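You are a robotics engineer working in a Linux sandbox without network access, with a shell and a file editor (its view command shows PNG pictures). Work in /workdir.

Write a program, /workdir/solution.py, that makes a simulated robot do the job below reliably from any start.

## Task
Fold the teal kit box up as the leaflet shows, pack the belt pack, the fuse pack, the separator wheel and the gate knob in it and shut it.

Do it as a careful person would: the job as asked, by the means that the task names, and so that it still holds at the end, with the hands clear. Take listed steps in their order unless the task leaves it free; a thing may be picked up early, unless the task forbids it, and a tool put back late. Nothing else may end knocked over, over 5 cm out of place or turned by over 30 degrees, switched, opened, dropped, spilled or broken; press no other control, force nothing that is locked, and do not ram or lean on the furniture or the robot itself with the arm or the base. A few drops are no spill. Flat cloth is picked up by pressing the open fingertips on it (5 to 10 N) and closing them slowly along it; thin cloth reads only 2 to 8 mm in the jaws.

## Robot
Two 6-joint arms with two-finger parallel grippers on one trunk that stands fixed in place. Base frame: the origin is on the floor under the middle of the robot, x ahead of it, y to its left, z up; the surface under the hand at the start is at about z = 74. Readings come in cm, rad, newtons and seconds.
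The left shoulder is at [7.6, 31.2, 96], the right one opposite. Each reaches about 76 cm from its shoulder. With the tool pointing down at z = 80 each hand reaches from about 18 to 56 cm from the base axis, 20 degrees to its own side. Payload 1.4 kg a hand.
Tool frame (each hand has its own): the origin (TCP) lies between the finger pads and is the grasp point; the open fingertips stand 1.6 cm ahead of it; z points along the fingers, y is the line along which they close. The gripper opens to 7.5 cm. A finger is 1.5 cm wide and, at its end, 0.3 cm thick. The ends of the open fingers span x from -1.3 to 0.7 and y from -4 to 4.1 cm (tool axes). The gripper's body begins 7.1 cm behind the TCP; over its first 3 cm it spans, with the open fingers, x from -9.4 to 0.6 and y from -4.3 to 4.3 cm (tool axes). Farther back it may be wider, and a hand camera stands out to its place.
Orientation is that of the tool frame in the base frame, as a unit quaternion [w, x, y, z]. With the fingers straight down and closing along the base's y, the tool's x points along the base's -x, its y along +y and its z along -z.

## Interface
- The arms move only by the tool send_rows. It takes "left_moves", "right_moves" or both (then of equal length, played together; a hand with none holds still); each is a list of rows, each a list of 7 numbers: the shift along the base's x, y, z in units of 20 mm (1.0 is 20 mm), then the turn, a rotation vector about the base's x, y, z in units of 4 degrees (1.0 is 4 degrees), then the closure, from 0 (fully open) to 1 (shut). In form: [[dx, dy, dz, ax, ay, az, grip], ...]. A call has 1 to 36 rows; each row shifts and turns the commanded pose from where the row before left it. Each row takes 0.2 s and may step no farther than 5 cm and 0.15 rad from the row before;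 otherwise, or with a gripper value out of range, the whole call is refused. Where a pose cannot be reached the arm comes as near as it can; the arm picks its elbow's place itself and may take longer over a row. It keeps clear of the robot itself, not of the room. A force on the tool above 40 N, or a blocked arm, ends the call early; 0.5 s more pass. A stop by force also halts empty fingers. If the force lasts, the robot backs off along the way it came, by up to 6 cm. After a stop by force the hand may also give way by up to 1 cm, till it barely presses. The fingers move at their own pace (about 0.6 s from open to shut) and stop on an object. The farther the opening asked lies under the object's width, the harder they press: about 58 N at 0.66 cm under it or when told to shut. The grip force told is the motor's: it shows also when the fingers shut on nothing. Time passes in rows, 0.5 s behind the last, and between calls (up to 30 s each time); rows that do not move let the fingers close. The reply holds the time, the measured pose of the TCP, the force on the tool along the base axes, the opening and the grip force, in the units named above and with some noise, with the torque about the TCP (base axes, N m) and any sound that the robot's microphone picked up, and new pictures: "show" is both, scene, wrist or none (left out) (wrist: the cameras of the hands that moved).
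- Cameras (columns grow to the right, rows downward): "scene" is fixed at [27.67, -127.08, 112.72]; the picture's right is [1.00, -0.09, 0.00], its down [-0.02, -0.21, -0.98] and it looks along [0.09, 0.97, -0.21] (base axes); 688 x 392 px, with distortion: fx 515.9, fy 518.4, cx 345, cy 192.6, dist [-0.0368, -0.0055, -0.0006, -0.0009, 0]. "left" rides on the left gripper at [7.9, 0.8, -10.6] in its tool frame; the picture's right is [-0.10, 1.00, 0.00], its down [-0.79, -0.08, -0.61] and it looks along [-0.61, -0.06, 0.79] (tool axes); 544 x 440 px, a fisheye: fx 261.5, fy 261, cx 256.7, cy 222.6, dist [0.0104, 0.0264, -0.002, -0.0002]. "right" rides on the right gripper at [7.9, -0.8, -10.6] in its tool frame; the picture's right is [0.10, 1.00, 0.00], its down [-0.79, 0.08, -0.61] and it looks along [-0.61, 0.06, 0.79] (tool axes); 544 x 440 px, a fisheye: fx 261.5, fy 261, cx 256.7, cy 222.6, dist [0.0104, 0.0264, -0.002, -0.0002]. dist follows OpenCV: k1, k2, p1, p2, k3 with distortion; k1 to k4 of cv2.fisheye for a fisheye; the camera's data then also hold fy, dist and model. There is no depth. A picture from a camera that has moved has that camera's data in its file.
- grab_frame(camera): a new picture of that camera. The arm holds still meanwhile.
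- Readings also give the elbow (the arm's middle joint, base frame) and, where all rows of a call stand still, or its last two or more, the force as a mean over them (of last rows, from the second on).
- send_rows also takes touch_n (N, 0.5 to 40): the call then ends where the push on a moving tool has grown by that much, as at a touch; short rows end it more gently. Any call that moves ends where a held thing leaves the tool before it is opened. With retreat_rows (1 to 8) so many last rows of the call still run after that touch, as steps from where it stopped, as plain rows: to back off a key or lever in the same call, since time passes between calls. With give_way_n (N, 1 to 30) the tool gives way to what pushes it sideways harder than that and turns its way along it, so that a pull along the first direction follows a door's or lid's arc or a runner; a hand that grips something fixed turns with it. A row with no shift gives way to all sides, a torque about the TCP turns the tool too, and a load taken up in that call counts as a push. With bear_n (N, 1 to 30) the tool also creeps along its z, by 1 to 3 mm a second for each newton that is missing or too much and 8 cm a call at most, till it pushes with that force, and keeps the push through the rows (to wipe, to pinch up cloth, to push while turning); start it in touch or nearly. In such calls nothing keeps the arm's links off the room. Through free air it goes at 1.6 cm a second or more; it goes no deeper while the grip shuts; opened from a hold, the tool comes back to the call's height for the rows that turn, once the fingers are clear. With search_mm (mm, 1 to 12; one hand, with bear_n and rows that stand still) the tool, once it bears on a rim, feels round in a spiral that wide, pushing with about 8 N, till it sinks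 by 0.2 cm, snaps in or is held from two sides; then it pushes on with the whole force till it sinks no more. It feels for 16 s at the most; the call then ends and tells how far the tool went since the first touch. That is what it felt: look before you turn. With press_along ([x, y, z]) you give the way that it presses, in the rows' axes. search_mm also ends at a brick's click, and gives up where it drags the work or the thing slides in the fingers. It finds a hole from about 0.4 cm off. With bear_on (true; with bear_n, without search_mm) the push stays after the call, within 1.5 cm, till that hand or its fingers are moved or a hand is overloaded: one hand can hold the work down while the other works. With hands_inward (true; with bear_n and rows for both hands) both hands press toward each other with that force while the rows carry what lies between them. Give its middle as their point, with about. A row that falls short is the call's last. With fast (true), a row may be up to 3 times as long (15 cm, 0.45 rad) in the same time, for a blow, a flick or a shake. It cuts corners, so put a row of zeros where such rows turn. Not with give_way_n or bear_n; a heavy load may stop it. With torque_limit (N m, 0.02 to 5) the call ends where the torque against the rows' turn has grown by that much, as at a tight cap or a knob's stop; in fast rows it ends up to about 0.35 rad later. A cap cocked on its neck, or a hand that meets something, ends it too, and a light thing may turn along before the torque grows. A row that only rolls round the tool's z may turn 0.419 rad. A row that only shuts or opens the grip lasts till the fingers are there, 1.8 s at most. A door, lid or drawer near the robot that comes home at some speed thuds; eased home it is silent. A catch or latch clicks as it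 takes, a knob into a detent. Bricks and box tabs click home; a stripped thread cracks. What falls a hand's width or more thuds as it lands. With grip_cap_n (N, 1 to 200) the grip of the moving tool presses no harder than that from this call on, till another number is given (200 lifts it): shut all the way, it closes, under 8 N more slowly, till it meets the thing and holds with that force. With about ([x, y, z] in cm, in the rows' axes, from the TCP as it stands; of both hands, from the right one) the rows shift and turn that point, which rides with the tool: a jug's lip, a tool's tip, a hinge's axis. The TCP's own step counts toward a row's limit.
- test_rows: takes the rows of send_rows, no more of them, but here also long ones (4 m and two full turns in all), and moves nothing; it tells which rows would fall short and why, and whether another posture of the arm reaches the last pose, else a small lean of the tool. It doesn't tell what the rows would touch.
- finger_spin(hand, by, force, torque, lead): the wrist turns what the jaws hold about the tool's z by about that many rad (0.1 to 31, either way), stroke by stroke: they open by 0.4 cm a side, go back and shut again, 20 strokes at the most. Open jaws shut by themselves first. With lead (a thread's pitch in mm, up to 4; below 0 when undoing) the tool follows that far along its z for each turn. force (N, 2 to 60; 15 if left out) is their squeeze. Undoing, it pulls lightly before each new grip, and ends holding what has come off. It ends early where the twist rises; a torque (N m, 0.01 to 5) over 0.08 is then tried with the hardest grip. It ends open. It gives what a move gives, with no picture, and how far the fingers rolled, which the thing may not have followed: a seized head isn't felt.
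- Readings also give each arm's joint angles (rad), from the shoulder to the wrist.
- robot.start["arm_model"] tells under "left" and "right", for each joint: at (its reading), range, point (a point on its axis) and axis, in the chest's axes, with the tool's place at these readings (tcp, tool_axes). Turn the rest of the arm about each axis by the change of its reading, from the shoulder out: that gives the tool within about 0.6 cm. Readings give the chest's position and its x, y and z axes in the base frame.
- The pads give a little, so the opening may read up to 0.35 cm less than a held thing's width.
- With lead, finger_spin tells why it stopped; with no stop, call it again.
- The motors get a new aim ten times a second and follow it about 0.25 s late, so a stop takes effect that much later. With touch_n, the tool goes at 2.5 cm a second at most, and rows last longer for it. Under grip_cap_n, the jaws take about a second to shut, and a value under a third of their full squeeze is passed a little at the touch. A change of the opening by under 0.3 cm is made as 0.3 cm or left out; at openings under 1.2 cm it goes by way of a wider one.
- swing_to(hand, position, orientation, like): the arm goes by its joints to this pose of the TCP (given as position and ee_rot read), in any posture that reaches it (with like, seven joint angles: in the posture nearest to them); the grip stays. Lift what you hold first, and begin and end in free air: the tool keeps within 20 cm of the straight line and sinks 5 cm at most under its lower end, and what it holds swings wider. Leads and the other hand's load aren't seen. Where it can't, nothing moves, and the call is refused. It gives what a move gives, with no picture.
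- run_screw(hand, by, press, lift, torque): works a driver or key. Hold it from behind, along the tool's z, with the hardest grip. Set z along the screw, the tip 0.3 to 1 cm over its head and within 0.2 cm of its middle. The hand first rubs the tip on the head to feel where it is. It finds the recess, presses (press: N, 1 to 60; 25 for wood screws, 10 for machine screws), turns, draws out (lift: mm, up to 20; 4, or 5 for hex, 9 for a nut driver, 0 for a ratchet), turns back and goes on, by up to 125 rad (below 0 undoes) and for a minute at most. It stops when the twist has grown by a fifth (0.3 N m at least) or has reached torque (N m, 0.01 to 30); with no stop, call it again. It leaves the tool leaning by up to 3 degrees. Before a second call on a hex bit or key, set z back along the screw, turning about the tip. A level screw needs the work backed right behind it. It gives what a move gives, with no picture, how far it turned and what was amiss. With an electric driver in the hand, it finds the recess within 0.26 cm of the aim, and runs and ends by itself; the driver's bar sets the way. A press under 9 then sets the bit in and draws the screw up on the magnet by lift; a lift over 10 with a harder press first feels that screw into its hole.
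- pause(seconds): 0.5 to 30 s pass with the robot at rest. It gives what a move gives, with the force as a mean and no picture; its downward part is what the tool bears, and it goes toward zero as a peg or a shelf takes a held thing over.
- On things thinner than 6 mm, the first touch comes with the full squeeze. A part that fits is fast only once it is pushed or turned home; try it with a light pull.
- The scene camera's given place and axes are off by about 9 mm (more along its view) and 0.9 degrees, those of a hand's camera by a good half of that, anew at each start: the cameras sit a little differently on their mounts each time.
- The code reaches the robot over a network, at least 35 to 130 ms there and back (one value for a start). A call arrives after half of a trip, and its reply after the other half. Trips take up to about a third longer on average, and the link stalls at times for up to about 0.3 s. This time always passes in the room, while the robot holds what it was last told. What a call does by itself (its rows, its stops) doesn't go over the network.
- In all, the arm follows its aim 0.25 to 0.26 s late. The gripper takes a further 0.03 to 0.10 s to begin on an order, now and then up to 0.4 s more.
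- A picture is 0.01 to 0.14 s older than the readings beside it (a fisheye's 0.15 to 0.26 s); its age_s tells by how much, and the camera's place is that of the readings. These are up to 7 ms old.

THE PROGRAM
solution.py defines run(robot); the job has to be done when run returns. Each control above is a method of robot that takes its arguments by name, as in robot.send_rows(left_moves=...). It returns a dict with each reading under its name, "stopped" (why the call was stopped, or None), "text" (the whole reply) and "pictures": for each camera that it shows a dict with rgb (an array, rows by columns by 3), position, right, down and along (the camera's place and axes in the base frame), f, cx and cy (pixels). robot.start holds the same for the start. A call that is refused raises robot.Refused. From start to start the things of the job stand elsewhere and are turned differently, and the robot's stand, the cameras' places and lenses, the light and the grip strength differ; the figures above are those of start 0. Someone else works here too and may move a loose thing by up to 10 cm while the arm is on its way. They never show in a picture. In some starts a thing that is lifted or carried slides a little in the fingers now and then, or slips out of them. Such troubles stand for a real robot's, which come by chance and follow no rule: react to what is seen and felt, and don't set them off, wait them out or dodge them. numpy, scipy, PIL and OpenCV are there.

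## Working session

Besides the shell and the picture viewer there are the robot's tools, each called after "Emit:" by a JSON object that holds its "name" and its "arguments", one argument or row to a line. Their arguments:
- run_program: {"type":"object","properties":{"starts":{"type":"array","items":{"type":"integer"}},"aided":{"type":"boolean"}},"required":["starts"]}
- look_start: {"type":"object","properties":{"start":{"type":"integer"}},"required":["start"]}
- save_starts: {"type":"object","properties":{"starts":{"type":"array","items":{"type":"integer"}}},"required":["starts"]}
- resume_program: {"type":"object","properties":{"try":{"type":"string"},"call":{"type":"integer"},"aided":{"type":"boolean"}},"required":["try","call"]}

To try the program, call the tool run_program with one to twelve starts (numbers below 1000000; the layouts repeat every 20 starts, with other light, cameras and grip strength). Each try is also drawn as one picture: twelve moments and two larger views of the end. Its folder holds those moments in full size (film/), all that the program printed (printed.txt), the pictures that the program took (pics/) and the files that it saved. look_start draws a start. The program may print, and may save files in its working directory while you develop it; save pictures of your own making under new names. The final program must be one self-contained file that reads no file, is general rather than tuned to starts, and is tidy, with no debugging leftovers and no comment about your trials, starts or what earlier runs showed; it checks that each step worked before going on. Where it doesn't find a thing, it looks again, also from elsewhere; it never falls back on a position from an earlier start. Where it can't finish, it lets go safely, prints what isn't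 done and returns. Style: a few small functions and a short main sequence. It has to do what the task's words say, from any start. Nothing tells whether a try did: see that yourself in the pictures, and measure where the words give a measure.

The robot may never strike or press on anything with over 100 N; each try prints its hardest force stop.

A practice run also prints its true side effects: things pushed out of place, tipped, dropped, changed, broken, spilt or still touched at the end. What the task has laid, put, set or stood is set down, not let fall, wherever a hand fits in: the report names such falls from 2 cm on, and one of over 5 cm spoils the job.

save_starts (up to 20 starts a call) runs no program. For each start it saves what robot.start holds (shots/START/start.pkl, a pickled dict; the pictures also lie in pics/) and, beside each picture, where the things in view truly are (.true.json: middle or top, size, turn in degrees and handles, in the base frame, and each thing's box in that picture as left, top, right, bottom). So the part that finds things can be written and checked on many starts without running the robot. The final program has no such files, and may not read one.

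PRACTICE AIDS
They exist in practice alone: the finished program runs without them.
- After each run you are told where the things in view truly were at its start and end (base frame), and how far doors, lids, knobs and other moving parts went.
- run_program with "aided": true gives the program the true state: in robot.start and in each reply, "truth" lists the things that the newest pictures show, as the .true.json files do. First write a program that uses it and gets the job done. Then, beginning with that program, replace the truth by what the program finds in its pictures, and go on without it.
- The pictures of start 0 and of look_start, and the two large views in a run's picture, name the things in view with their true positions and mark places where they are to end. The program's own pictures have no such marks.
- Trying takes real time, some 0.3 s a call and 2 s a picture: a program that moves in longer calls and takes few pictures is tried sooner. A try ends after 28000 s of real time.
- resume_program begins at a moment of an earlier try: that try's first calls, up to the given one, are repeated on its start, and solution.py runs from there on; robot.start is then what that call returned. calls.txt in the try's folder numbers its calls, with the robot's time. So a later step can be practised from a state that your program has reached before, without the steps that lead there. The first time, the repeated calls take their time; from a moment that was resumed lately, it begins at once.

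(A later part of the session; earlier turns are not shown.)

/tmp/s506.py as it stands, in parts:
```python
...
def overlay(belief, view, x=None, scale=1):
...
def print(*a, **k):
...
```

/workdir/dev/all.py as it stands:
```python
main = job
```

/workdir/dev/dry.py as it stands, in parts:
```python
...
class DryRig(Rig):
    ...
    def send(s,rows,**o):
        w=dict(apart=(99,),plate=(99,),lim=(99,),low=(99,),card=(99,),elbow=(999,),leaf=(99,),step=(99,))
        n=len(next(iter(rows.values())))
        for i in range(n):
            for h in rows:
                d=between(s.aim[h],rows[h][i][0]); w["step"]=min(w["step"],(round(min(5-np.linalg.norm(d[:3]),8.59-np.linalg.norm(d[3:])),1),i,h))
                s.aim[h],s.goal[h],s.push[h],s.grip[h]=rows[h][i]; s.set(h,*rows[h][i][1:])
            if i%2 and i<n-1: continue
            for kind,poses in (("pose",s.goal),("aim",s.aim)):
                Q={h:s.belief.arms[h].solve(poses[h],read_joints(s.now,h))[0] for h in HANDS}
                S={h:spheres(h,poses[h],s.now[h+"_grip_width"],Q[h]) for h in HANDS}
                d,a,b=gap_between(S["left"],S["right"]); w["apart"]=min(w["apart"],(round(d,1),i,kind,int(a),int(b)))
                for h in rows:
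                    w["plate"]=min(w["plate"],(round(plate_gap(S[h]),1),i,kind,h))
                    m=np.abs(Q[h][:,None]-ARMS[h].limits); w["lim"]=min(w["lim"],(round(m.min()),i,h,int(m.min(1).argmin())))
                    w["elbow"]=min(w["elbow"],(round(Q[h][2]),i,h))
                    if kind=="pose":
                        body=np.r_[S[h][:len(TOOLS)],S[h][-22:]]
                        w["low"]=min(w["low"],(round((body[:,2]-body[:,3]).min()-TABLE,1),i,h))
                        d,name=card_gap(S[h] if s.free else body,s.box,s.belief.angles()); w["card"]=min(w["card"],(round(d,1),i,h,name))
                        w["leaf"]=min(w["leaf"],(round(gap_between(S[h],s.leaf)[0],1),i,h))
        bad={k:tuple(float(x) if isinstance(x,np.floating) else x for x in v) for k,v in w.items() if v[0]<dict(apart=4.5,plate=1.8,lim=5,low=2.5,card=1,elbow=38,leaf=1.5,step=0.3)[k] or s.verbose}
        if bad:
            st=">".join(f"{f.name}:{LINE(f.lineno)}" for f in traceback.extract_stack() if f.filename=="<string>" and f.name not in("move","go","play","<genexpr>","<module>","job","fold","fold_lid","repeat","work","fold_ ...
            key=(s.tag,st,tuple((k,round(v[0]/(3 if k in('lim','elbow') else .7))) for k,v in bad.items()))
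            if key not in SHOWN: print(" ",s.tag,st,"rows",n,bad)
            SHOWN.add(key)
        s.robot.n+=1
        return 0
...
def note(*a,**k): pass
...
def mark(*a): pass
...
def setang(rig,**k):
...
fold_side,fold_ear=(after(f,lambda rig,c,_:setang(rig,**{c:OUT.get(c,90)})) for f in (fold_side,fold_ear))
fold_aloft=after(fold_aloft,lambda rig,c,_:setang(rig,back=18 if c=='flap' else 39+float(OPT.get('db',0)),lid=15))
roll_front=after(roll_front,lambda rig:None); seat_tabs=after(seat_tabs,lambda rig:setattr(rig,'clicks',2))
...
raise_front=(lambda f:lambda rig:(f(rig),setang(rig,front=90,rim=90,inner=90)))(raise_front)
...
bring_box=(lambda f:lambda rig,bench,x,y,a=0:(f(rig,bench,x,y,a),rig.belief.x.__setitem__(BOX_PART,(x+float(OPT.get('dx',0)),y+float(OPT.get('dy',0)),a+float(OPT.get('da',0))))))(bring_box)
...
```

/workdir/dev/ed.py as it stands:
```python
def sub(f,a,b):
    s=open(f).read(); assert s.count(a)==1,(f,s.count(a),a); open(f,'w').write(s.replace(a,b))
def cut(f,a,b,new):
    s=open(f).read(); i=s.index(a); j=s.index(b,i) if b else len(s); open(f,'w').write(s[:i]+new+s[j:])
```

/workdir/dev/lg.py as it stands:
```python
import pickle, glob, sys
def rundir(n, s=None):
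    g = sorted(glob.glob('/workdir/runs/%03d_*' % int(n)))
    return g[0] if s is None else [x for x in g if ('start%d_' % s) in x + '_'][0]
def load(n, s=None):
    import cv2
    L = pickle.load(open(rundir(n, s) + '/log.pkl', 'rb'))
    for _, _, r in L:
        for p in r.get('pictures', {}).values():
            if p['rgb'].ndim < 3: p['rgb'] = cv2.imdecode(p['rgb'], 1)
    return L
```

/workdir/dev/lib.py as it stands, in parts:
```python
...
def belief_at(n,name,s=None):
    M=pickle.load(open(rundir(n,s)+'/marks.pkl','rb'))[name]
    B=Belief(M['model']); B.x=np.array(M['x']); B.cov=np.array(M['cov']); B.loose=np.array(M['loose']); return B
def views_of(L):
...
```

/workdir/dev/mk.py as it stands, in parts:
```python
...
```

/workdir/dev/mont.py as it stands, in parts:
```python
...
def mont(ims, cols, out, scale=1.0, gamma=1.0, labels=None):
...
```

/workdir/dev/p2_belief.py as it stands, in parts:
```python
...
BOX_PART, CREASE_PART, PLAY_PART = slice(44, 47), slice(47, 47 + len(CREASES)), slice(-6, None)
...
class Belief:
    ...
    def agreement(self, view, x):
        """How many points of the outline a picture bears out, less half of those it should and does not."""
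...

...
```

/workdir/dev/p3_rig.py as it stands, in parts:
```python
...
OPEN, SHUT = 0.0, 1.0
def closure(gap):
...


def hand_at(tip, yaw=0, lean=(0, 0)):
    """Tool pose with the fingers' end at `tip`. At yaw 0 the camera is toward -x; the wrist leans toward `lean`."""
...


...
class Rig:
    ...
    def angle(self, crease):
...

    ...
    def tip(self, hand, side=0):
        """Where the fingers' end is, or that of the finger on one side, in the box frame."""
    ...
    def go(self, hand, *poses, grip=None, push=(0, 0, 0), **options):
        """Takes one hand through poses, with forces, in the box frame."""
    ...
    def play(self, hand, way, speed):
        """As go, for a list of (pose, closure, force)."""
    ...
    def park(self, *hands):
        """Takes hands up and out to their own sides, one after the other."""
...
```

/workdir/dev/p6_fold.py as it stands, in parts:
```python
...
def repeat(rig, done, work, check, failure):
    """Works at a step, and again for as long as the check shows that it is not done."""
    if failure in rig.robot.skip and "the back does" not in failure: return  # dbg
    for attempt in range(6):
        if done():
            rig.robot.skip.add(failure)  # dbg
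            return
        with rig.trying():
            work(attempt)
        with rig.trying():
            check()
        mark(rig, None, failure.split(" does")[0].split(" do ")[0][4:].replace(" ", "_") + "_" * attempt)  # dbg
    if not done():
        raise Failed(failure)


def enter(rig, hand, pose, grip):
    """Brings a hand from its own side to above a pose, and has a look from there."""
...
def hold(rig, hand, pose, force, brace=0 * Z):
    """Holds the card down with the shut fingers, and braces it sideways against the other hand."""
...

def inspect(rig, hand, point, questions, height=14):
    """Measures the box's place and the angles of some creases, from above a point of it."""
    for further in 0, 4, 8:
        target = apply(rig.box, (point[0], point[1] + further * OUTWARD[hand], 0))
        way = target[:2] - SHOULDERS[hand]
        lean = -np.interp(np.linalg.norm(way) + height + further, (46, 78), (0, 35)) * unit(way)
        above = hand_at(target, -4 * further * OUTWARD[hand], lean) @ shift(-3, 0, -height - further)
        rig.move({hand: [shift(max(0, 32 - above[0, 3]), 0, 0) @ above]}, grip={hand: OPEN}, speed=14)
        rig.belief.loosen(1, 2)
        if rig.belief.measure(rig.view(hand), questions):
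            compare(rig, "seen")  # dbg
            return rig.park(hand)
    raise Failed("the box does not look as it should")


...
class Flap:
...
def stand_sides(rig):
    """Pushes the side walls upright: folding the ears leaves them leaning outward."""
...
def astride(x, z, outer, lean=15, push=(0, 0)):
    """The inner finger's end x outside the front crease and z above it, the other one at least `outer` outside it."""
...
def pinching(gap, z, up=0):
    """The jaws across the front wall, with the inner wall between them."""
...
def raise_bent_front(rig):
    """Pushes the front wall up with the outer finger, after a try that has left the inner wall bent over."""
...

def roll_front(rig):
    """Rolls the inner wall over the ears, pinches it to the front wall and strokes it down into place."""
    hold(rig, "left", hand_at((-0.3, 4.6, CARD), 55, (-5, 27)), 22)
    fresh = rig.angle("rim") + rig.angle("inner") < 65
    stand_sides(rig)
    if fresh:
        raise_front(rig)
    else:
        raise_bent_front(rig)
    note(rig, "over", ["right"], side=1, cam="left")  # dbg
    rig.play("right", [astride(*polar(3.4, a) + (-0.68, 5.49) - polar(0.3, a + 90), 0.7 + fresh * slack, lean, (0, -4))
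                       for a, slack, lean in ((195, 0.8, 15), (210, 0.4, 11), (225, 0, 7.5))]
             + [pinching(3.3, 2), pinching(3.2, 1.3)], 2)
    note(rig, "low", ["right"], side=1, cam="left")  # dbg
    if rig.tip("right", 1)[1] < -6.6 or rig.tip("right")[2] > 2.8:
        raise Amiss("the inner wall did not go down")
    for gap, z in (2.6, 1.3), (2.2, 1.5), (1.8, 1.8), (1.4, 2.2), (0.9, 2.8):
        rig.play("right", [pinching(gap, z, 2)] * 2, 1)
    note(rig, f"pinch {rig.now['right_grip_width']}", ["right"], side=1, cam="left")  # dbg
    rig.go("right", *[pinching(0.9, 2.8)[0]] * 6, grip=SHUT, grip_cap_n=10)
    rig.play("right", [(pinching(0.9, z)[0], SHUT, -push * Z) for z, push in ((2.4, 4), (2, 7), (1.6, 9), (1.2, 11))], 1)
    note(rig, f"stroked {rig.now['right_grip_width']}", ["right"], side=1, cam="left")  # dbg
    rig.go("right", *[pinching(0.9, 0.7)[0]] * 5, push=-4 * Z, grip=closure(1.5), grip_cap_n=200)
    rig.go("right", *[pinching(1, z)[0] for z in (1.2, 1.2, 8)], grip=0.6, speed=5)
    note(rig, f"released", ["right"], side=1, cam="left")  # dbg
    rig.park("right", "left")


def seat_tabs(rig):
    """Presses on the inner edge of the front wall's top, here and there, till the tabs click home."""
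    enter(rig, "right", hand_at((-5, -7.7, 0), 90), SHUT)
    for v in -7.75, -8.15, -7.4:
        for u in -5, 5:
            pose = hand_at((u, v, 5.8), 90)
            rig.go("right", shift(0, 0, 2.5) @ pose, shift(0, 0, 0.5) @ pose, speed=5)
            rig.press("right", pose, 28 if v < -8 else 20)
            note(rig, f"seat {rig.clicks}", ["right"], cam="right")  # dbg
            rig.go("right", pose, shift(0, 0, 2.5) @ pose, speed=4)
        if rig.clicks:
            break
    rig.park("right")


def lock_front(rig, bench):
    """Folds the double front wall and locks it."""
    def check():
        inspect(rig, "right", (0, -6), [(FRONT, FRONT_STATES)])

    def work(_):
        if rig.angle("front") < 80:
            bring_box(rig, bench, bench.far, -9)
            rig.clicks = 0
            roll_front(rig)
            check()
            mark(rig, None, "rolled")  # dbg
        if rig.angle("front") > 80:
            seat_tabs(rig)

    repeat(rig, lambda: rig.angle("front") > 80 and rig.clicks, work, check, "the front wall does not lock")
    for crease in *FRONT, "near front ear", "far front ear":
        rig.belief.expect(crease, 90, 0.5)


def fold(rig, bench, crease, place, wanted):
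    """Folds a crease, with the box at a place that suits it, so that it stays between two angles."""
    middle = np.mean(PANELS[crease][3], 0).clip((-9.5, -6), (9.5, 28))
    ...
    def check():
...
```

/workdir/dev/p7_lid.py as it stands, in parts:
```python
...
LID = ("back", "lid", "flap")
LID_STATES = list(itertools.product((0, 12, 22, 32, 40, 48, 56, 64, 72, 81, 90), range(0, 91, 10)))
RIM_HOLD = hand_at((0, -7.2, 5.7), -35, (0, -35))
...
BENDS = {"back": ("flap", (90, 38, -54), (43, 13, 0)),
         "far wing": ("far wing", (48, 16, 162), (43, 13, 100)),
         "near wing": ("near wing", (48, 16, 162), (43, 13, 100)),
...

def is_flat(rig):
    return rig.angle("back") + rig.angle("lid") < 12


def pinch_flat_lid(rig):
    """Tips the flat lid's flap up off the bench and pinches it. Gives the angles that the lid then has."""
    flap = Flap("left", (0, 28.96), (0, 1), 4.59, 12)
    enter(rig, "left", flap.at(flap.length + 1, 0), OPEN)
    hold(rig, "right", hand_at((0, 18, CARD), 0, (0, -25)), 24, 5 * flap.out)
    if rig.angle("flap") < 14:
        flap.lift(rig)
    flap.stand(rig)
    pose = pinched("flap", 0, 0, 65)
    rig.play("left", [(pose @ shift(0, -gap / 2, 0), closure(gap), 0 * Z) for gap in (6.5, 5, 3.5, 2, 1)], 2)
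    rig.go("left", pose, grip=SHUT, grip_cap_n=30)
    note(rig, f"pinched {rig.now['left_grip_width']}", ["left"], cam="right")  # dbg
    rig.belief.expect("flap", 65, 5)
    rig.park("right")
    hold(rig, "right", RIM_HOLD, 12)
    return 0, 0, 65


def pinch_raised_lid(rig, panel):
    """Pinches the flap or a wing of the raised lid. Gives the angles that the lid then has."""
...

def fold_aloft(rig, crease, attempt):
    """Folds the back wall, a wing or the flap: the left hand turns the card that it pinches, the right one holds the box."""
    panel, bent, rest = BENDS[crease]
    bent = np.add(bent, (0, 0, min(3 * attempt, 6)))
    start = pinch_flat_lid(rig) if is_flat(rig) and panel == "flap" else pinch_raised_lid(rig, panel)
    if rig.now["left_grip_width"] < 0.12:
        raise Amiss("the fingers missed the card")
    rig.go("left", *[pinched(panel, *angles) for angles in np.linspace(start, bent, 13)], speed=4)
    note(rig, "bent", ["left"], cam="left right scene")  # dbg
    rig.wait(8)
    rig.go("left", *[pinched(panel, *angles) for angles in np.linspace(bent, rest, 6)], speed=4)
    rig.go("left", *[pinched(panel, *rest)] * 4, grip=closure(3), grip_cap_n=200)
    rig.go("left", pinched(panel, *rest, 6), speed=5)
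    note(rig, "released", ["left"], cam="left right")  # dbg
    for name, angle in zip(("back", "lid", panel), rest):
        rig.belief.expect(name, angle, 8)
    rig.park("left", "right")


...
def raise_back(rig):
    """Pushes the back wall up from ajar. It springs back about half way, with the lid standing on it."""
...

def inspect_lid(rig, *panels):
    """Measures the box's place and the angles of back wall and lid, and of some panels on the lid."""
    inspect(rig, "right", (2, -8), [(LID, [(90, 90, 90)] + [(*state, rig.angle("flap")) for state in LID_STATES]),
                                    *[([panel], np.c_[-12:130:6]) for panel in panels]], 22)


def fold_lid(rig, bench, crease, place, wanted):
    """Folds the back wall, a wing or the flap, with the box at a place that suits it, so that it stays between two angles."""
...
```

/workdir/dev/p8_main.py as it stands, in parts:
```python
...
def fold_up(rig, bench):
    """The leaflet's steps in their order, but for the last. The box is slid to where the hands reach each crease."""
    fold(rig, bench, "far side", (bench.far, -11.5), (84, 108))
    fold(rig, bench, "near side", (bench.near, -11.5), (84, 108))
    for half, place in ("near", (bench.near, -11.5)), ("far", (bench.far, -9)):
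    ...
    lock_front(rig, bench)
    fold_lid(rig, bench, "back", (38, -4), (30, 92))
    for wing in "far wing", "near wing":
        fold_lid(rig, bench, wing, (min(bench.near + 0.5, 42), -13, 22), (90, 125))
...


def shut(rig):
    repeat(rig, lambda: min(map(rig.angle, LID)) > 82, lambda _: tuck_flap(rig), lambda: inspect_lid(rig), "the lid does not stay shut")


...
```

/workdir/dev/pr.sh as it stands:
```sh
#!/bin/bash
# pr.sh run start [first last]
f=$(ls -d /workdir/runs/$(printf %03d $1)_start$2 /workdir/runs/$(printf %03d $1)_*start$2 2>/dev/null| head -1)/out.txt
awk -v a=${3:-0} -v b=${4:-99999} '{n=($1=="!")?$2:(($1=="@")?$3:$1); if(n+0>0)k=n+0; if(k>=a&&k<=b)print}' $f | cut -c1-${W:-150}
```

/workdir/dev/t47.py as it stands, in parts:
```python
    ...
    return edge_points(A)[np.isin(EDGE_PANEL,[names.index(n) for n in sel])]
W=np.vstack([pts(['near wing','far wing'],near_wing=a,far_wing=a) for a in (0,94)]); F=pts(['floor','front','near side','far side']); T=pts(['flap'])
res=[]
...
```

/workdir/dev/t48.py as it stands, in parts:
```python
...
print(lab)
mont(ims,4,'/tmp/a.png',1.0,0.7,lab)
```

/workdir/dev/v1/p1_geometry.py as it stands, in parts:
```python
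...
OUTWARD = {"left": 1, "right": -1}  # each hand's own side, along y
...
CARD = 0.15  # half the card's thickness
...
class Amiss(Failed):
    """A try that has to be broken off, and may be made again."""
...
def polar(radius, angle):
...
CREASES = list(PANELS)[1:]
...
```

```bash
cd /workdir/dev && sed -i 's/^for point,height,yaw in .*/for point,height,yaw in itertools.product(((9,-2),(11,-2),(11,1),(13,0)),(20,),(70,80,90)):/' t50.py && python3 t50.py | cut -c1-170
```

```text
(9, -2) 20 70
    | m 43 W  0 F0.73 eye (-7 -6 28) tip (2 0 19) | m 47 W  0 F1.00 eye (-10 -10 31) tip (-2 -3 21) | m 41 W  0 F0.96 eye (-14 -12 33) tip (-6 -5 23)
    | m 41 W  0 F0.76 eye (-6 -8 28) tip (3 -1 19) | m 43 W  0 F1.00 eye (-9 -11 31) tip (-1 -4 22) | m 43 W  0 F0.93 eye (-12 -14 34) tip (-6 -6 24)
    | m 44 W  0 F0.70 eye (-8 -5 28) tip (2 1 19) | m 50 W  0 F1.00 eye (-11 -8 30) tip (-2 -2 21) | m 40 W  0 F0.97 eye (-14 -10 33) tip (-6 -4 23)
(9, -2) 20 80
    | m 45 W 20 F0.79 eye (-6 -7 28) tip (2 0 19) | m 49 W  0 F1.00 eye (-9 -10 31) tip (-2 -2 21) | m 32 W  0 F0.90 eye (-13 -12 34) tip (-7 -5 23)
    | m 42 W 17 F0.84 eye (-5 -8 29) tip (2 0 19) | m 44 W  0 F0.99 eye (-8 -11 32) tip (-2 -3 22) | m 34 W  0 F0.88 eye (-11 -14 35) tip (-6 -6 24)
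    | m 46 W 13 F0.76 eye (-7 -5 28) tip (2 1 19) | m 49 W  0 F1.00 eye (-10 -8 31) tip (-2 -1 21) | m 31 W  0 F0.91 eye (-13 -10 34) tip (-6 -4 23)
(9, -2) 20 90
    | m 46 W  0 F0.97 eye (-6 -7 29) tip (1 1 19) | m 40 W  0 F0.98 eye (-9 -10 32) tip (-3 -2 21) | m 22 W  0 F0.86 eye (-12 -11 34) tip (-7 -5 23)
    | m 43 W  0 F1.00 eye (-4 -8 29) tip (2 0 19) | m 42 W  0 F0.97 eye (-7 -11 32) tip (-2 -3 21) | m 24 W  0 F0.87 eye (-11 -13 35) tip (-6 -6 23)
    | m 47 W 10 F0.84 eye (-6 -6 28) tip (1 1 18) | m 40 W  0 F0.98 eye (-10 -8 31) tip (-3 -1 21) | m 21 W  0 F0.87 eye (-13 -10 34) tip (-7 -4 22)
(11, -2) 20 70
    | m 47 W  0 F0.69 eye (-6 -6 27) tip (4 0 19) | m 52 W  0 F1.00 eye (-9 -10 30) tip (-1 -3 21) | m 41 W  0 F0.97 eye (-12 -12 33) tip (-4 -5 23)
    | m 44 W  0 F0.72 eye (-5 -8 28) tip (4 -1 19) | m 47 W  0 F1.00 eye (-8 -11 31) tip (0 -4 21) | m 43 W  0 F0.94 eye (-11 -14 33) tip (-4 -6 23)
    | m 48 W  0 F0.66 eye (-7 -5 27) tip (3 1 19) | m 54 W  7 F1.00 eye (-10 -8 30) tip (-1 -2 21) | m 40 W  0 F0.97 eye (-12 -10 33) tip (-4 -4 23)
(11, -2) 20 80
    | m 48 W  8 F0.76 eye (-6 -7 28) tip (3 0 19) | m 49 W  0 F1.00 eye (-9 -10 30) tip (-1 -2 21) | m 31 W  0 F0.90 eye (-11 -12 34) tip (-5 -5 23)
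    | m 45 W 14 F0.81 eye (-4 -8 28) tip (4 0 19) | m 49 W  0 F0.99 eye (-7 -11 31) tip (0 -3 21) | m 33 W  0 F0.88 eye (-11 -14 34) tip (-5 -6 23)
    | m 49 W  1 F0.72 eye (-6 -5 27) tip (3 1 18) | m 49 W  0 F1.00 eye (-9 -8 30) tip (-1 -1 20) | m 30 W  0 F0.92 eye (-11 -10 34) tip (-4 -4 23)
(11, -2) 20 90
    | m 50 W 12 F0.95 eye (-5 -7 28) tip (3 1 18) | m 40 W  0 F0.98 eye (-8 -10 31) tip (-1 -2 20) | m 21 W  0 F0.86 eye (-11 -11 34) tip (-5 -5 22)
    | m 47 W  1 F1.00 eye (-4 -8 28) tip (3 0 19) | m 41 W  0 F0.97 eye (-6 -11 32) tip (-1 -3 21) | m 23 W  0 F0.84 eye (-10 -13 34) tip (-5 -6 23)
    | m 51 W 15 F0.81 eye (-5 -6 28) tip (3 1 18) | m 39 W  0 F0.98 eye (-9 -8 31) tip (-1 -1 20) | m 20 W  0 F0.87 eye (-11 -10 34) tip (-5 -4 22)
(11, 1) 20 70
    | m 46 W  0 F0.59 eye (-6 -4 27) tip (4 2 19) | m 51 W  0 F0.97 eye (-9 -8 30) tip (-1 0 21) | m 44 W  0 F0.99 eye (-12 -10 33) tip (-5 -3 23)
    | m 44 W  0 F0.60 eye (-5 -6 28) tip (4 2 19) | m 47 W  0 F1.00 eye (-8 -9 31) tip (0 -1 21) | m 46 W  0 F0.98 eye (-11 -12 33) tip (-4 -4 23)
    | m 47 W  0 F0.57 eye (-7 -3 27) tip (3 3 19) | m 53 W  6 F0.85 eye (-10 -6 30) tip (-1 1 21) | m 43 W  0 F1.00 eye (-12 -8 33) tip (-4 -2 23)
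(11, 1) 20 80
    | m 48 W 16 F0.62 eye (-6 -5 27) tip (3 3 19) | m 52 W  0 F1.00 eye (-9 -8 30) tip (-1 0 21) | m 35 W  0 F0.95 eye (-11 -10 34) tip (-5 -3 23)
    | m 45 W 21 F0.64 eye (-4 -6 28) tip (4 2 19) | m 49 W  0 F1.00 eye (-7 -9 31) tip (0 -1 21) | m 37 W  0 F0.92 eye (-11 -12 34) tip (-5 -4 23)
    | m 49 W 10 F0.60 eye (-6 -3 27) tip (3 3 18) | m 52 W  0 F1.00 eye (-9 -6 30) tip (-1 1 21) | m 34 W  0 F0.98 eye (-12 -8 34) tip (-5 -2 23)
(11, 1) 20 90
    | m 49 W 14 F0.66 eye (-5 -5 28) tip (3 3 18) | m 43 W  0 F1.00 eye (-8 -8 31) tip (-1 0 21) | m 25 W  0 F0.90 eye (-11 -10 34) tip (-5 -3 23)
    | m 47 W  2 F0.68 eye (-4 -6 28) tip (3 2 19) | m 45 W  0 F1.00 eye (-6 -9 31) tip (-1 -1 21) | m 27 W  0 F0.88 eye (-10 -12 34) tip (-5 -4 23)
    | m 50 W 23 F0.64 eye (-5 -4 28) tip (3 4 18) | m 43 W  0 F1.00 eye (-9 -6 31) tip (-1 1 20) | m 24 W  0 F0.91 eye (-11 -8 34) tip (-5 -2 22)
(13, 0) 20 70
    | m 50 W  0 F0.58 eye (-5 -5 26) tip (5 2 18) | m 55 W  9 F1.00 eye (-8 -8 29) tip (1 -1 21) | m 42 W  0 F0.98 eye (-10 -11 33) tip (-3 -4 23)
    | m 47 W  0 F0.60 eye (-4 -6 27) tip (5 1 19) | m 51 W  0 F1.00 eye (-7 -10 30) tip (1 -2 21) | m 44 W  0 F0.97 eye (-10 -13 33) tip (-3 -5 23)
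    | m 51 W  0 F0.56 eye (-6 -4 26) tip (5 2 18) | m 57 W  6 F0.88 eye (-9 -7 29) tip (1 0 20) | m 42 W  0 F0.98 eye (-10 -9 33) tip (-2 -2 23)
(13, 0) 20 80
    | m 51 W  1 F0.62 eye (-5 -5 27) tip (4 2 18) | m 51 W  0 F1.00 eye (-8 -8 30) tip (0 -1 20) | m 33 W  0 F0.93 eye (-9 -11 34) tip (-3 -4 23)
    | m 49 W  6 F0.65 eye (-3 -7 27) tip (5 1 18) | m 52 W  0 F1.00 eye (-6 -10 30) tip (1 -2 21) | m 34 W  0 F0.90 eye (-9 -12 34) tip (-3 -5 23)
    | m 52 W  0 F0.60 eye (-5 -4 27) tip (4 3 18) | m 51 W  0 F1.00 eye (-8 -7 29) tip (0 0 20) | m 32 W  0 F0.97 eye (-10 -9 34) tip (-3 -2 23)
(13, 0) 20 90
    | m 53 W 18 F0.68 eye (-4 -6 27) tip (4 2 18) | m 42 W  0 F0.99 eye (-7 -8 30) tip (0 -1 20) | m 23 W  0 F0.88 eye (-9 -10 34) tip (-3 -4 22)
    | m 50 W 16 F0.73 eye (-3 -7 28) tip (4 1 18) | m 43 W  0 F0.99 eye (-6 -10 31) tip (0 -2 21) | m 25 W  0 F0.86 eye (-9 -12 34) tip (-4 -5 23)
    | m 54 W 12 F0.65 eye (-4 -4 27) tip (4 3 18) | m 41 W  0 F1.00 eye (-8 -7 30) tip (0 0 20) | m 22 W  0 F0.90 eye (-9 -9 34) tip (-3 -2 22)
```

```bash
cd /workdir/dev && python3 - <<'EOF'
from ed import *
f='p6_fold.py'
sub(f,'''def inspect(rig, hand, point, questions, height=14):''','''def inspect(rig, hand, point, questions, height=14, yaw=0):''')
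sub(f,'''hand_at(target, -4 * further * OUTWARD[hand], lean)''','''hand_at(target, yaw - 4 * further * OUTWARD[hand], lean)''')
sub(f,''' and "the back does" not in failure: return''',''' and "the back wall" not in failure: return''')
cut(f,'def roll_front(rig):','def seat_tabs','''def roll_front(rig):
    """Raises the front wall and rolls the inner wall over the ears, till the fingers stand astride both."""
    fresh = rig.angle("rim") + rig.angle("inner") < 65
    stand_sides(rig)
    if fresh:
        raise_front(rig)
    else:
        raise_bent_front(rig)
    note(rig, "over", ["right"], side=1, cam="left")  # dbg
    rig.play("right", [astride(*polar(3.4, a) + (-0.68, 5.49) - polar(0.3, a + 90), 0.7 + fresh * slack, lean, (0, -4))
                       for a, slack, lean in ((195, 0.8, 15), (210, 0.4, 11), (225, 0, 7.5))]
             + [pinching(3.3, 2), pinching(3.2, 1.3)], 2)
    note(rig, "low", ["right"], side=1, cam="left")  # dbg


def stroke_front(rig):
    """Pinches the inner wall to the front wall and strokes it down, till its tabs click into their slots."""
    if rig.tip("right", 1)[1] < -6.6 or rig.tip("right")[2] > 2.8:
        raise Amiss("the inner wall did not go down")
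    for gap, z in (2.6, 1.3), (2.2, 1.5), (1.8, 1.8):
        rig.play("right", [pinching(gap, z, 2)] * 2, 1)
    for _ in range(3):
        for gap, z in (1.4, 2.2), (0.9, 2.8):
            rig.play("right", [pinching(gap, z, 2)] * 2, 1)
        note(rig, f"pinch {rig.now['right_grip_width']}", ["right"], side=1, cam="left")  # dbg
        rig.go("right", *[pinching(0.9, 2.8)[0]] * 6, grip=SHUT, grip_cap_n=10)
        rig.play("right", [(pinching(0.9, z)[0], SHUT, -push * Z) for z, push in ((2.4, 4), (2, 7), (1.6, 9), (1.2, 11))], 1)
        note(rig, f"stroked {rig.now['right_grip_width']} {rig.now['right_finger_force']}", ["right"], side=1, cam="left")  # dbg
        rig.go("right", *[pinching(0.9, 0.7)[0]] * 5, push=-4 * Z, grip=closure(1.5), grip_cap_n=200)
        if rig.clicks:
            break
    rig.go("right", *[pinching(1, z)[0] for z in (1.2, 1.2, 8)], grip=0.6, speed=5)
    note(rig, f"released", ["right"], side=1, cam="left")  # dbg


''')
sub(f,'''    for v in -7.75, -8.15, -7.4:''','''    for v in -7.75, -8.15:''')
cut(f,'''    def work(_):
        if rig.angle("front") < 80:''','''    repeat(rig, lambda: rig.angle("front") > 80 and''','''    def work(_):
        bring_box(rig, bench, bench.far, -9)
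        hold(rig, "left", hand_at((-0.3, 4.6, CARD), 55, (-5, 27)), 22)
        rig.clicks = 0
        if rig.angle("front") < 80:
            roll_front(rig)
        else:
            enter(rig, "right", *pinching(3.2, 1.3)[:2])
            rig.play("right", [pinching(3.2, 1.3)], 5)
        stroke_front(rig)
        rig.park("right", "left")
        check()
        mark(rig, None, "rolled")  # dbg
        if rig.angle("front") > 80:
            seat_tabs(rig)

''')
f='p7_lid.py'
cut(f,'def is_flat(rig):','def pinch_flat_lid','''def tilt(rig):
    """How steeply the lid stands."""
    return rig.angle("back") + rig.angle("lid")


''')
sub(f,'''def fold_aloft(rig, crease, attempt):''','''def fold_aloft(rig, crease):''')
sub(f,'''    bent = np.add(bent, (0, 0, min(3 * attempt, 6)))
    start = pinch_flat_lid(rig) if is_flat(rig) and panel == "flap" else pinch_raised_lid(rig, panel)
''','''    start = pinch_flat_lid(rig) if tilt(rig) < 12 else pinch_raised_lid(rig, panel)
''')
sub(f,'(48, 16, 162)','(48, 16, 161)') if False else None
s=open(f).read(); s=s[:s.index('def inspect_lid')]+'''def inspect_lid(rig, panel=None):
    """Measures the box's place and the angles of back wall and lid, and that of the flap or a wing."""
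    states = [(90, 90, 90)] + [(*state, rig.angle("flap")) for state in LID_STATES]
    question = [panel], np.c_[-24:130:6]
    inspect(rig, "right", (2, -8), [(LID, states)] + [question] * (panel == "flap"), 22)
    if panel in WINGS:
        inspect(rig, "right", (9, -2), [question], 20, 80)


def fold_back(rig, bench):
    """Folds the back wall up, so that the lid stays well raised."""
    def work(_):
        bring_box(rig, bench, 38, -4)
        if tilt(rig) < 12:
            fold_aloft(rig, "back")
        else:
            raise_back(rig)

    repeat(rig, lambda: tilt(rig) > 46, work, lambda: inspect_lid(rig, "flap"), "the back wall does not stay up")


def fold_on_lid(rig, bench, crease, place, least):
    """Folds a wing or the flap, with the box at a place that suits it, so that it stays at the least angle or more."""
    def work(_):
        bring_box(rig, bench, *place)
        fold_aloft(rig, crease)

    repeat(rig, lambda: rig.angle(crease) > least, work, lambda: inspect_lid(rig, crease), f"the {crease} does not stay folded")
'''
s=s.replace('''LID_STATES =''','''WINGS = ("far wing", "near wing")
LID_STATES =''',1)
open(f,'w').write(s)
f='p8_main.py'
cut(f,'''    fold_lid(rig, bench, "back", (38, -4), (30, 92))
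    for wing''','''

def shut''','''    fold_back(rig, bench)
    for wing in WINGS:
        fold_on_lid(rig, bench, wing, (min(bench.near + 0.5, 42), -13, 22), 89)
    fold_on_lid(rig, bench, "flap", (38, -4), 42)
    fold_back(rig, bench)  # again, as the work on the flap presses it down
''')
f='dry.py'
sub(f,'lambda rig,c,_:setang(rig,back=18','lambda rig,c:setang(rig,back=18')
sub(f,'"fold_lid",','"fold_on_lid","fold_back",')
EOF
sed -n 1,22p p8_main.py; ./dry.py 4 | cut -c1-170 | tail -50; ./mk.py all.py 78:45 far_front_ear
```

```text
# ---------------------------------------------------------------- the job

def fold_up(rig, bench):
    """The leaflet's steps in their order, but for the last. The box is slid to where the hands reach each crease."""
    fold(rig, bench, "far side", (bench.far, -11.5), (84, 108))
    fold(rig, bench, "near side", (bench.near, -11.5), (84, 108))
    for half, place in ("near", (bench.near, -11.5)), ("far", (bench.far, -9)):
        for end in "back", "front":
            fold(rig, bench, f"{half} {end} ear", place, (72, 112))
    lock_front(rig, bench)
    fold_back(rig, bench)
    for wing in WINGS:
        fold_on_lid(rig, bench, wing, (min(bench.near + 0.5, 42), -13, 22), 89)
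    fold_on_lid(rig, bench, "flap", (38, -4), 42)
    fold_back(rig, bench)  # again, as the work on the flap presses it down


def shut(rig):
    repeat(rig, lambda: min(map(rig.angle, LID)) > 82, lambda _: tuck_flap(rig), lambda: inspect_lid(rig), "the lid does not stay shut")

start 4
   slid gate knob to [ 37. -47.]
   slid separator wheel to [ 51. -37.]
   slid fuse pack to [37. 36.]
   slid belt pack to [51. 37.]
  far side fold_side:226>lift:169 rows 8 {'apart': (4.1, 7, 'aim', 5, 55)}
  roll_front roll_front:313>stand_sides:267 rows 6 {'apart': (4.1, 5, 'pose', 21, 50)}
  roll_front roll_front:313>stand_sides:270 rows 12 {'apart': (4.1, 0, 'pose', 21, 50)}
  roll_front stroke_front:335 rows 6 {'card': (-0.5, 0, 'right', 'front')}
  roll_front stroke_front:338 rows 8 {'card': (-0.0, 0, 'right', 'inner')}
  seat_tabs bring_box:122>haul:98 rows 1 {'card': (-0.3, 0, 'right', 'front')}
  back fold_aloft:77>pinch_flat_lid:50>lift:169 rows 6 {'apart': (3.5, 5, 'aim', 24, 11)}
  back fold_aloft:77>pinch_flat_lid:50>lift:173 rows 8 {'apart': (4.2, 0, 'aim', 25, 11)}
  back fold_aloft:77>pinch_flat_lid:51>stand:179 rows 12 {'apart': (3.9, 11, 'aim', 28, 11)}
  back fold_aloft:77>pinch_flat_lid:58>hold:36 rows 2 {'card': (0.2, 1, 'right', 'front')}
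  back fold_aloft:89>park:180 rows 15 {'lim': (3, 6, 'left', 3)}
  back fold_aloft:89>park:180 rows 22 {'card': (-0.1, 0, 'right', 'front')}
  back bring_box:122>haul:98 rows 1 {'card': (-0.3, 0, 'right', 'front')}
  far wing fold_aloft:77>pinch_raised_lid:64>hold:35>enter:29 rows 13 {'lim': (2, 8, 'right', 3)}
  far wing fold_aloft:77>pinch_raised_lid:64>hold:36 rows 2 {'card': (0.3, 1, 'right', 'front')}
  far wing fold_aloft:77>pinch_raised_lid:69 rows 1 {'card': (-0.2, 0, 'left', 'far wing')}
  far wing fold_aloft:89>park:180 rows 17 {'card': (-0.1, 0, 'right', 'front')}
  near wing fold_aloft:77>pinch_raised_lid:64>hold:35>enter:29 rows 13 {'lim': (2, 8, 'right', 3)}
  near wing fold_aloft:77>pinch_raised_lid:64>hold:36 rows 2 {'card': (0.3, 1, 'right', 'front')}
  near wing fold_aloft:77>pinch_raised_lid:67 rows 12 {'plate': (0.4, 11, 'aim', 'left')}
  near wing fold_aloft:77>pinch_raised_lid:69 rows 1 {'plate': (1.6, 0, 'aim', 'left'), 'card': (-0.2, 0, 'left', 'near wing')}
  near wing fold_aloft:80 rows 36 {'plate': (1.6, 0, 'aim', 'left')}
  near wing fold_aloft:89>park:180 rows 17 {'card': (-0.1, 0, 'right', 'front')}
  near wing bring_box:122>haul:98 rows 1 {'card': (-0.3, 0, 'right', 'inner')}
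  flap fold_aloft:77>pinch_raised_lid:64>hold:36 rows 2 {'card': (0.3, 1, 'right', 'front')}
  flap fold_aloft:77>pinch_raised_lid:65>enter:29 rows 11 {'lim': (3, 6, 'left', 3)}
  flap fold_aloft:77>pinch_raised_lid:69 rows 1 {'card': (-0.2, 0, 'left', 'flap')}
  flap fold_aloft:80 rows 25 {'card': (-1.6, 24, 'left', 'far wing')}
  flap fold_aloft:83 rows 11 {'card': (-1.6, 0, 'left', 'far wing')}
  flap fold_aloft:84 rows 4 {'card': (-0.8, 0, 'left', 'flap')}
  flap fold_aloft:89>park:180 rows 22 {'card': (-0.1, 0, 'right', 'front')}
  flap raise_back:104>hold:36 rows 2 {'card': (0.3, 1, 'right', 'front')}
  flap raise_back:107 rows 22 {'card': (-0.5, 4, 'left', 'flap')}
  flap raise_back:108>park:180 rows 18 {'lim': (4, 10, 'left', 3)}
  flap raise_back:108>park:180 rows 22 {'card': (-0.1, 0, 'right', 'front')}
  tuck_flap shut:21><lambda>:21>tuck_flap:126>hold:36 rows 2 {'card': (0.3, 1, 'right', 'front')}
  tuck_flap shut:21><lambda>:21>tuck_flap:127>push_lid:98 rows 34 {'card': (-1.2, 20, 'left', 'flap')}
  tuck_flap shut:21><lambda>:21>tuck_flap:132 rows 13 {'apart': (4.4, 12, 'aim', 82, 14)}
  tuck_flap shut:21><lambda>:21>tuck_flap:133 rows 7 {'apart': (3.7, 6, 'aim', 82, 82)}
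  tuck_flap shut:21><lambda>:21>tuck_flap:135 rows 20 {'apart': (4.1, 0, 'aim', 15, 17)}
  calls 465
resume 078_start45 296
```

```bash
cd /workdir/dev && python3 - <<'EOF'
from ed import *
f='p7_lid.py'
sub(f,'''pinch_flat_lid(rig) if tilt(rig) < 12 else''','''pinch_flat_lid(rig) if crease == "back" else''')
sub(f,'''    def work(_):
        bring_box(rig, bench, *place)
''','''    def work(_):
        fold_back(rig, bench)
        bring_box(rig, bench, *place)
''')
EOF
./mk.py all.py 78:45 far_front_ear
```

```text
resume 078_start45 296
```

Emit:
{"name": "resume_program", "arguments": {
  "try": "078_start45",
  "call": 296,
  "aided": true
}}

```text
start 45: the program ran to its end; ended at 1304 s after 414 calls; force stops 0; side effects: none; picture: runs/079_start45/film.png
truly, at the start (base frame, cm): teal kit box middle [46.4, -11.5, 74.1], turned 38.0 degrees; belt pack middle [57.7, 38.9, 74.9], turned 67.0 degrees; teal kit box inside top [46.3, -11.4, 74.3], turned 38.0 degrees; fuse pack middle [62.5, 17.1, 74.8], turned 37.0 degrees; separator wheel middle [62.3, -45.1, 74.9], turned 90.0 degrees; gate knob middle [35.8, -42.0, 75.0], turned -61.0 degrees; teal kit box left side middle [36.6, -19.1, 74.1], turned to 0.0 degrees (shut 90.0, open 0.0); teal kit box left front ear middle [43.2, -27.6, 74.1], turned to -0.0 degrees (shut 90.0, open 0.0); teal kit box left back ear middle [30.0, -10.6, 74.1], turned to 0.0 degrees (shut 90.0, open 0.0); teal kit box front wall middle [53.1, -20.2, 74.1], turned to -0.0 degrees (shut 90.0, open 0.0); teal kit box wall top middle [55.0, -22.6, 74.1], turned to -0.0 degrees (shut 90.0, open 0.0); teal kit box back wall middle [39.7, -2.9, 74.1], turned to -0.0 degrees (shut 90.0, open 0.0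); teal kit box inner wall middle [56.9, -25.0, 74.1], turned to -0.0 degrees (shut 90.0, open 0.0); teal kit box left lid wing middle [24.2, -1.3, 74.1], turned to 0.0 degrees (shut 90.0, open 0.0); teal kit box lid flap middle [27.3, 13.2, 74.1], turned to 0.0 degrees (shut 90.0, open 0.0); teal kit box right lid wing middle [42.1, 12.6, 74.1], turned to 0.0 degrees (shut 90.0, open 0.0)
truly, at the end (base frame, cm): teal kit box wall top middle [38.3, -11.5, 79.7], turned to 87.1 degrees (shut 90.0, open 0.0); teal kit box front wall middle [38.4, -11.9, 76.9], turned to 89.5 degrees (shut 90.0, open 0.0); teal kit box left front ear middle [31.6, -11.7, 76.9], turned to 89.6 degrees (shut 90.0, open 0.0); teal kit box inner wall middle [38.3, -11.2, 77.0], turned to 92.1 degrees (shut 90.0, open 0.0); teal kit box lid flap middle [38.3, -10.7, 77.5], turned to 87.9 degrees (shut 90.0, open 0.0); teal kit box back wall middle [37.9, 4.6, 76.9], turned to 87.7 degrees (shut 90.0, open 0.0); teal kit box left back ear middle [31.2, 4.0, 76.9], turned to 89.5 degrees (shut 90.0, open 0.0); teal kit box lid middle [38.1, -3.0, 79.7], turned to 91.9 degrees (shut 90.0, open 0.0); teal kit box left lid wing middle [29.1, -3.6, 77.6], turned to 93.6 degrees (shut 90.0, open 0.0); teal kit box left side middle [28.5, -3.9, 76.9], turned to 89.2 degrees (shut 90.0, open 0.0); teal kit box right side middle [47.7, -3.4, 76.9], turned to 91.0 degrees (shut 90.0, open 0.0)
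truly, parts that move: teal kit box left side turns from 90 (shut) to 0 (open) degrees: 0 at the start, 0 to 146 on the way, 89.2 at the end; teal kit box left front ear turns from 90 (shut) to 0 (open) degrees: -0 at the start, -26.8 to 172 on the way, 89.6 at the end; teal kit box left back ear turns from 90 (shut) to 0 (open) degrees: 0 at the start, -26.8 to 172 on the way, 89.5 at the end; teal kit box front wall turns from 90 (shut) to 0 (open) degrees: -0 at the start, -0.1 to 90.5 on the way, 89.5 at the end; teal kit box wall top turns from 90 (shut) to 0 (open) degrees: -0 at the start, -0.4 to 97 on the way, 87.1 at the end; teal kit box back wall turns from 90 (shut) to 0 (open) degrees: -0 at the start, -0.2 to 90.5 on the way, 87.7 at the end; teal kit box inner wall turns from 90 (shut) to 0 (open) degrees: -0 at the start, -0 to 109.5 on the way, 92.1 at the end; teal kit box left lid wing turns from 90 (shut) to 0 (open) degrees: 0 at the start, 0 to 159.1 on the way, 93.6 at the end
DONE
```

```bash
cd /workdir/dev && W=190 ./pr.sh 79 45 330 620 | grep -v "things\|astride"; cat > t51.py <<'EOF'
exec(open('lib.py').read())
L=load(79,45); V=views_of(L); M=pickle.load(open(rundir(79,45)+'/marks.pkl','rb'))
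ims=[]
for m in 'far_wing','near_wing':
    B=belief_at(79,m,45); v=[v for v in V if v.i+296==M[m]['n']-1][0]
    ims.append(overlay(B,v,scale=1.4))
    for w in 'near wing','far wing':
        k=CREASE_PART.start+CREASES.index(w); out=[]
        for a in range(-24,130,6):
            x=B.x.copy(); x[k]=a; out.append(round(B.agreement(v,x)))
        print(m,w,out)
mont(ims,2,'/tmp/a.png')
EOF
python3 t51.py
```

```text
330 lifted     r (0 -17.1 4.5) off (0 0.2 0) F (1 -10 3)
334 up         r (-0.2 -8 9.2) off (-0.2 0.5 0.2) F (-4 -3 1) | nesi=87 fr=75 ri=29 in=8 (37 -9 2 0)
336 over       r (-0.3 -3.4 6.1) off (-0.3 0.5 0.5) F (0 -1 5) | fr=90 ri=70 in=16 (37 -9 2 0)
338 low        r (-0.8 -5 1.5) off (0 0.1 0.2) F (-3 -1 4) | nesi=90 ri=96 in=55 (37 -9 2 0)
   ! 343 ['stopped in row 4 (right hand): the held thing left the tool; the commanded pose is now the measured one']
345 pinch 0.91 r (-0.6 -7.3 2.5) off (0.2 0 -0.3) F (3 3 -8) | ri=71 in=110 (37 -9.1 2 1)
   ! 348 ['heard: click, click']
348 stroked 0.96 8.0 r (-0.7 -7.4 1.2) off (0.1 0 0) F (0 0 11) | ri=80 in=100 (37 -9.1 2 0)
351 released   r (-0.6 -6.2 7.9) off (0.2 0.1 -0.1) F (0 1 -3) |  (37 -9.1 2 0)
354 resync     r (-1.7 -21.1 10.7) off (0 -0.1 -0.1) F (3 0 0)
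356 resync     l (-0.2 38.8 10.9) off (0.1 -0.1 0) F (-3 0 -1)
359 seen     t 624 box (37.3 -8.8 1.4) true (36.9 -8.7 2) | fr 90/91 ri 80/80 in 99/90 nesi 89/89 nefrea 90/85 nebaea 89/87 fasi 91/92 fafrea 90/84 fabaea 89/87 | 238/255 195/220 279/286
@ rolled 360
367 seat 2     r (-5.2 -7.7 5.5) off (-0.2 0 -0.1) F (1 1 20) | ri=89 in=91 (36.9 -8.7 2 0)
373 seat 2     r (4.6 -7.4 5.4) off (-0.4 0.4 -0.2) F (-2 0 21) |  (36.9 -8.7 2 0)
379 seen     t 658 box (37.2 -8.6 1.5) true (36.9 -8.7 2) | ri 90/80 nefrea 90/83 fafrea 90/83 | 187/199 193/188 260/258
@ front_wall 380
385 wall 0.91  r (-0.8 -7.7 4.2) off (0 0.1 0) F (-4 -1 0)
390 hauled   t 678 box (38.2 -4.1 0.4) true (37.8 -4.2 0) | ri 89/90 nefrea 90/90 fafrea 90/90 | 305/321 330/344
404 down       l (0.2 34.7 -0.2) off (0.2 0.1 0.2) F (4 1 11)
408 slid 0     l (0.1 33.5 -0.1) off (0.1 0 0.2) F (4 7 6)
410 edge       l (0.1 33.3 0.7) off (0.1 -0.2 -0.2) F (1 12 -4)
412 lifted     l (0.1 31.8 3.5) off (0.1 0 -0.1) F (1 9 3)
417 pinched 0.23 l (-0.1 30 2.1) off (-0.1 0.1 0) F (-4 0 3) | fl=65 (37.8 -4.2 0 0)
427 bent       l (-0.1 -0.4 19.8) off (-0.1 0.2 0.1) F (-8 6 0) | fl=-53 li=37 (37.8 -4.1 0 0)
434 released   l (0 25.5 22.9) off (0 0.2 -0.4) F (-1 0 -2) | fl=-11 li=18 (37.8 -4 0 0)
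441 seen     t 786 box (38.4 -3.9 0.6) true (37.8 -4.1 1) | ba -0/40 li 17/14 fl -11/-2 nesi 89/86 nebaea 90/91 fasi 91/94 | 188/184 176/188 263/287
@ back_wall 442
447 wall 0.91  r (-0.8 -7.8 4.3) off (0 0.1 0.1) F (-4 -3 1)
452 hauled   t 809 box (42.2 -12.9 21.2) true (41.9 -12.8 22) | fl -11/-9 nesi 89/90 fasi 91/91 | 251/277 237/270
467 pinched 0.21 l (12.5 19.1 12.5) off (-0.1 0.2 -0.1) F (4 -2 1) |  (41.9 -12.8 22 0)
470 bent       l (5.8 16.4 14.3) off (-0.2 0.5 -0.3) F (1 -5 0) | fl=-21 fawi=159 li=21 (41.9 -12.6 21 0)
477 released   l (8.4 17.8 20.1) off (0 0.1 -0.5) F (0 0 -2) | fawi=95 li=13 (41.9 -12.6 21 0)
484 seen     t 871 box (42.1 -12.4 20.4) true (41.9 -12.6 21) | ba 38/46 li 13/9 fl -21/-16 fawi 95/95 | 210/241 138/138 188/187
488 seen     t 879 box (42.1 -12.4 20.4) true (41.9 -12.6 21) | ba 43/46 li 13/9 | 199/191 232/224
@ far_wing 489
503 pinched 0.21 l (-12.7 18.7 13.1) off (-0.1 0.3 0) F (1 2 0) |  (41.9 -12.6 21 0)
506 bent       l (-6 16.2 14.5) off (0 0.4 -0.2) F (4 -4 1) | newi=159 li=24 (41.8 -12.5 21 0)
513 released   l (-8.5 18.3 20.2) off (0 -0.1 -0.1) F (-2 -1 -2) | newi=95 li=18 (41.8 -12.5 21 0)
520 seen     t 943 box (42.1 -12.3 21.3) true (41.8 -12.6 21) | ba 43/41 li 17/13 newi 95/100 fabaea 89/90 | 185/197 134/134 184/185
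524 seen     t 952 box (42.1 -12.3 21.2) true (41.8 -12.6 21) | ba 43/39 li 17/14 newi 95/94 | 235/216 254/231
@ near_wing 525
530 wall 0.91  r (-0.8 -7.8 4.4) off (0 0 0.2) F (1 1 2)
535 hauled   t 974 box (38.2 -4.4 1.3) true (37.9 -4.6 1) | ri 87/90 ba 37/42 | 216/248 240/245
549 pinched 0.21 l (-0.2 23.1 17.5) off (-0.2 0.4 -0.2) F (-2 -1 0) |  (37.9 -4.6 1 0)
551 bent       l (0 26.2 10.5) off (0 0.5 0.3) F (-3 5 2) | fl=98 li=22 (37.9 -4.5 1 0)
558 released   l (0.1 26.3 18.8) off (0.1 0.3 -0.2) F (0 0 -2) | fl=53 li=17 (37.9 -4.4 1 0)
565 seen     t 1029 box (38.5 -4.3 1.7) true (37.9 -4.5 2) | ri 87/90 ba 37/19 fl 53/49 | 240/239 174/183 333/317
@ flap 566
575 pushed     l (-0.4 3.9 11.9) off (-0.4 -0.2 0.4) F (-5 4 2) | ba=90 li=35 (37.9 -4.4 2 0)
583 seen     t 1079 box (38.6 -4.3 1.7) true (38 -4.4 2) | ri 87/90 ba 90/41 li 18/21 fl 53/51 nesi 89/86 fasi 91/95 | 171/183 194/199 304/310
@ back_wall 584
590 grasp 4.34 l (14.4 41.1 0) off (0 0 0.2) F (2 0 0)
597 set 4.34   l (2.8 2.6 0.3) off (-0.1 0.3 0.1) F (0 1 2)
@ belt 604
610 grasp 3.43 l (4.1 40.5 0.1) off (-0.1 0.2 0.1) F (0 1 1)
617 set 3.43   l (-5.1 3 0.4) off (-0.1 0.4 0.2) F (0 1 6)
far_wing near wing [197, 202, 212, 220, 223, 222, 221, 222, 221, 221, 215, 208, 202, 201, 201, 199, 196, 194, 190, 188, 164, 155, 154, 155, 157, 157]
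far_wing far wing [196, 188, 185, 182, 181, 179, 179, 178, 178, 178, 178, 178, 178, 178, 179, 180, 181, 184, 190, 208, 219, 192, 183, 181, 156, 147]
near_wing near wing [192, 192, 192, 192, 192, 193, 193, 193, 192, 192, 192, 192, 192, 191, 191, 191, 191, 193, 202, 215, 243, 220, 212, 211, 213, 214]
near_wing far wing [219, 214, 211, 209, 207, 206, 205, 205, 204, 204, 204, 204, 205, 205, 206, 207, 208, 211, 215, 233, 248, 221, 210, 207, 183, 173]
```

View /tmp/a.png

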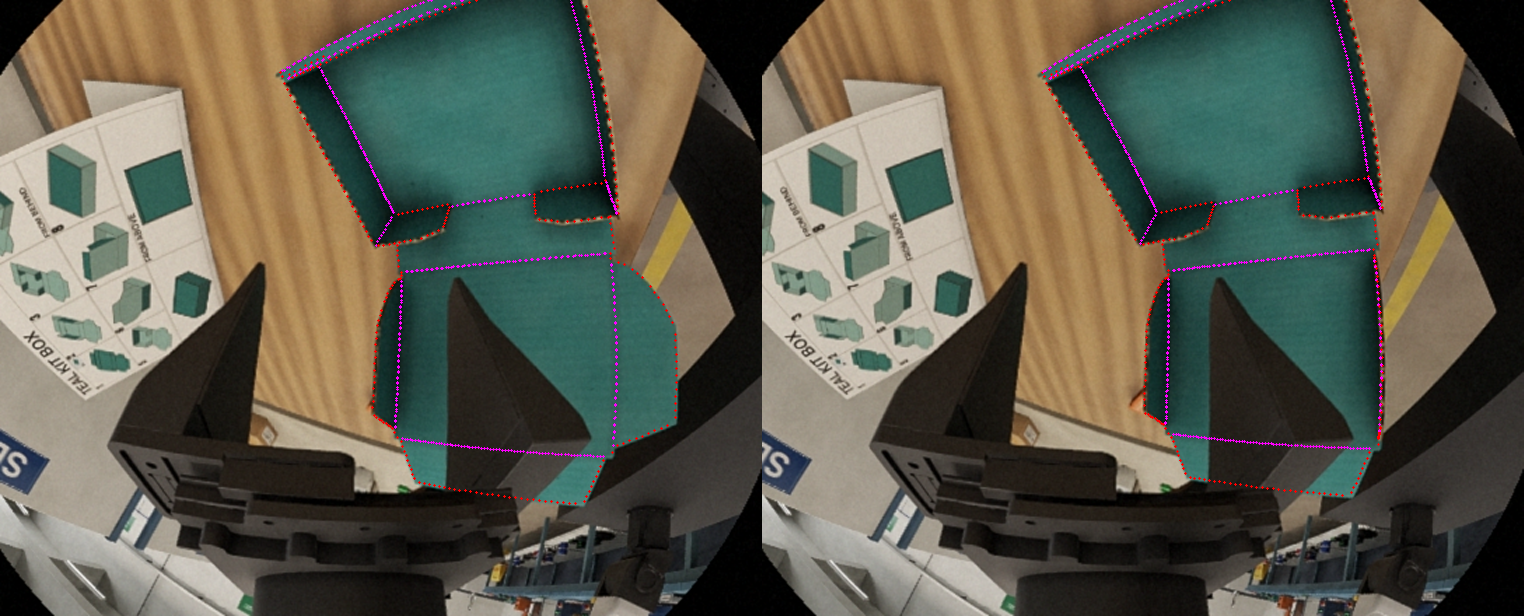

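```bash
cd /workdir/dev && cat > e46.py <<'EOF'
def main(rig, bench):
    go=rig.go; n=[0]
    def hard(*a,**k):
        if k.get('grip_cap_n')==10:
            n[0]+=1
            if n[0]<=HARD: k['grip_cap_n']=40
        return go(*a,**k)
    rig.go=hard
    lock_front(rig,bench)
HARD=4
EOF
./mk.py e46.py 78:45 far_front_ear
```

```text
resume 078_start45 296
```

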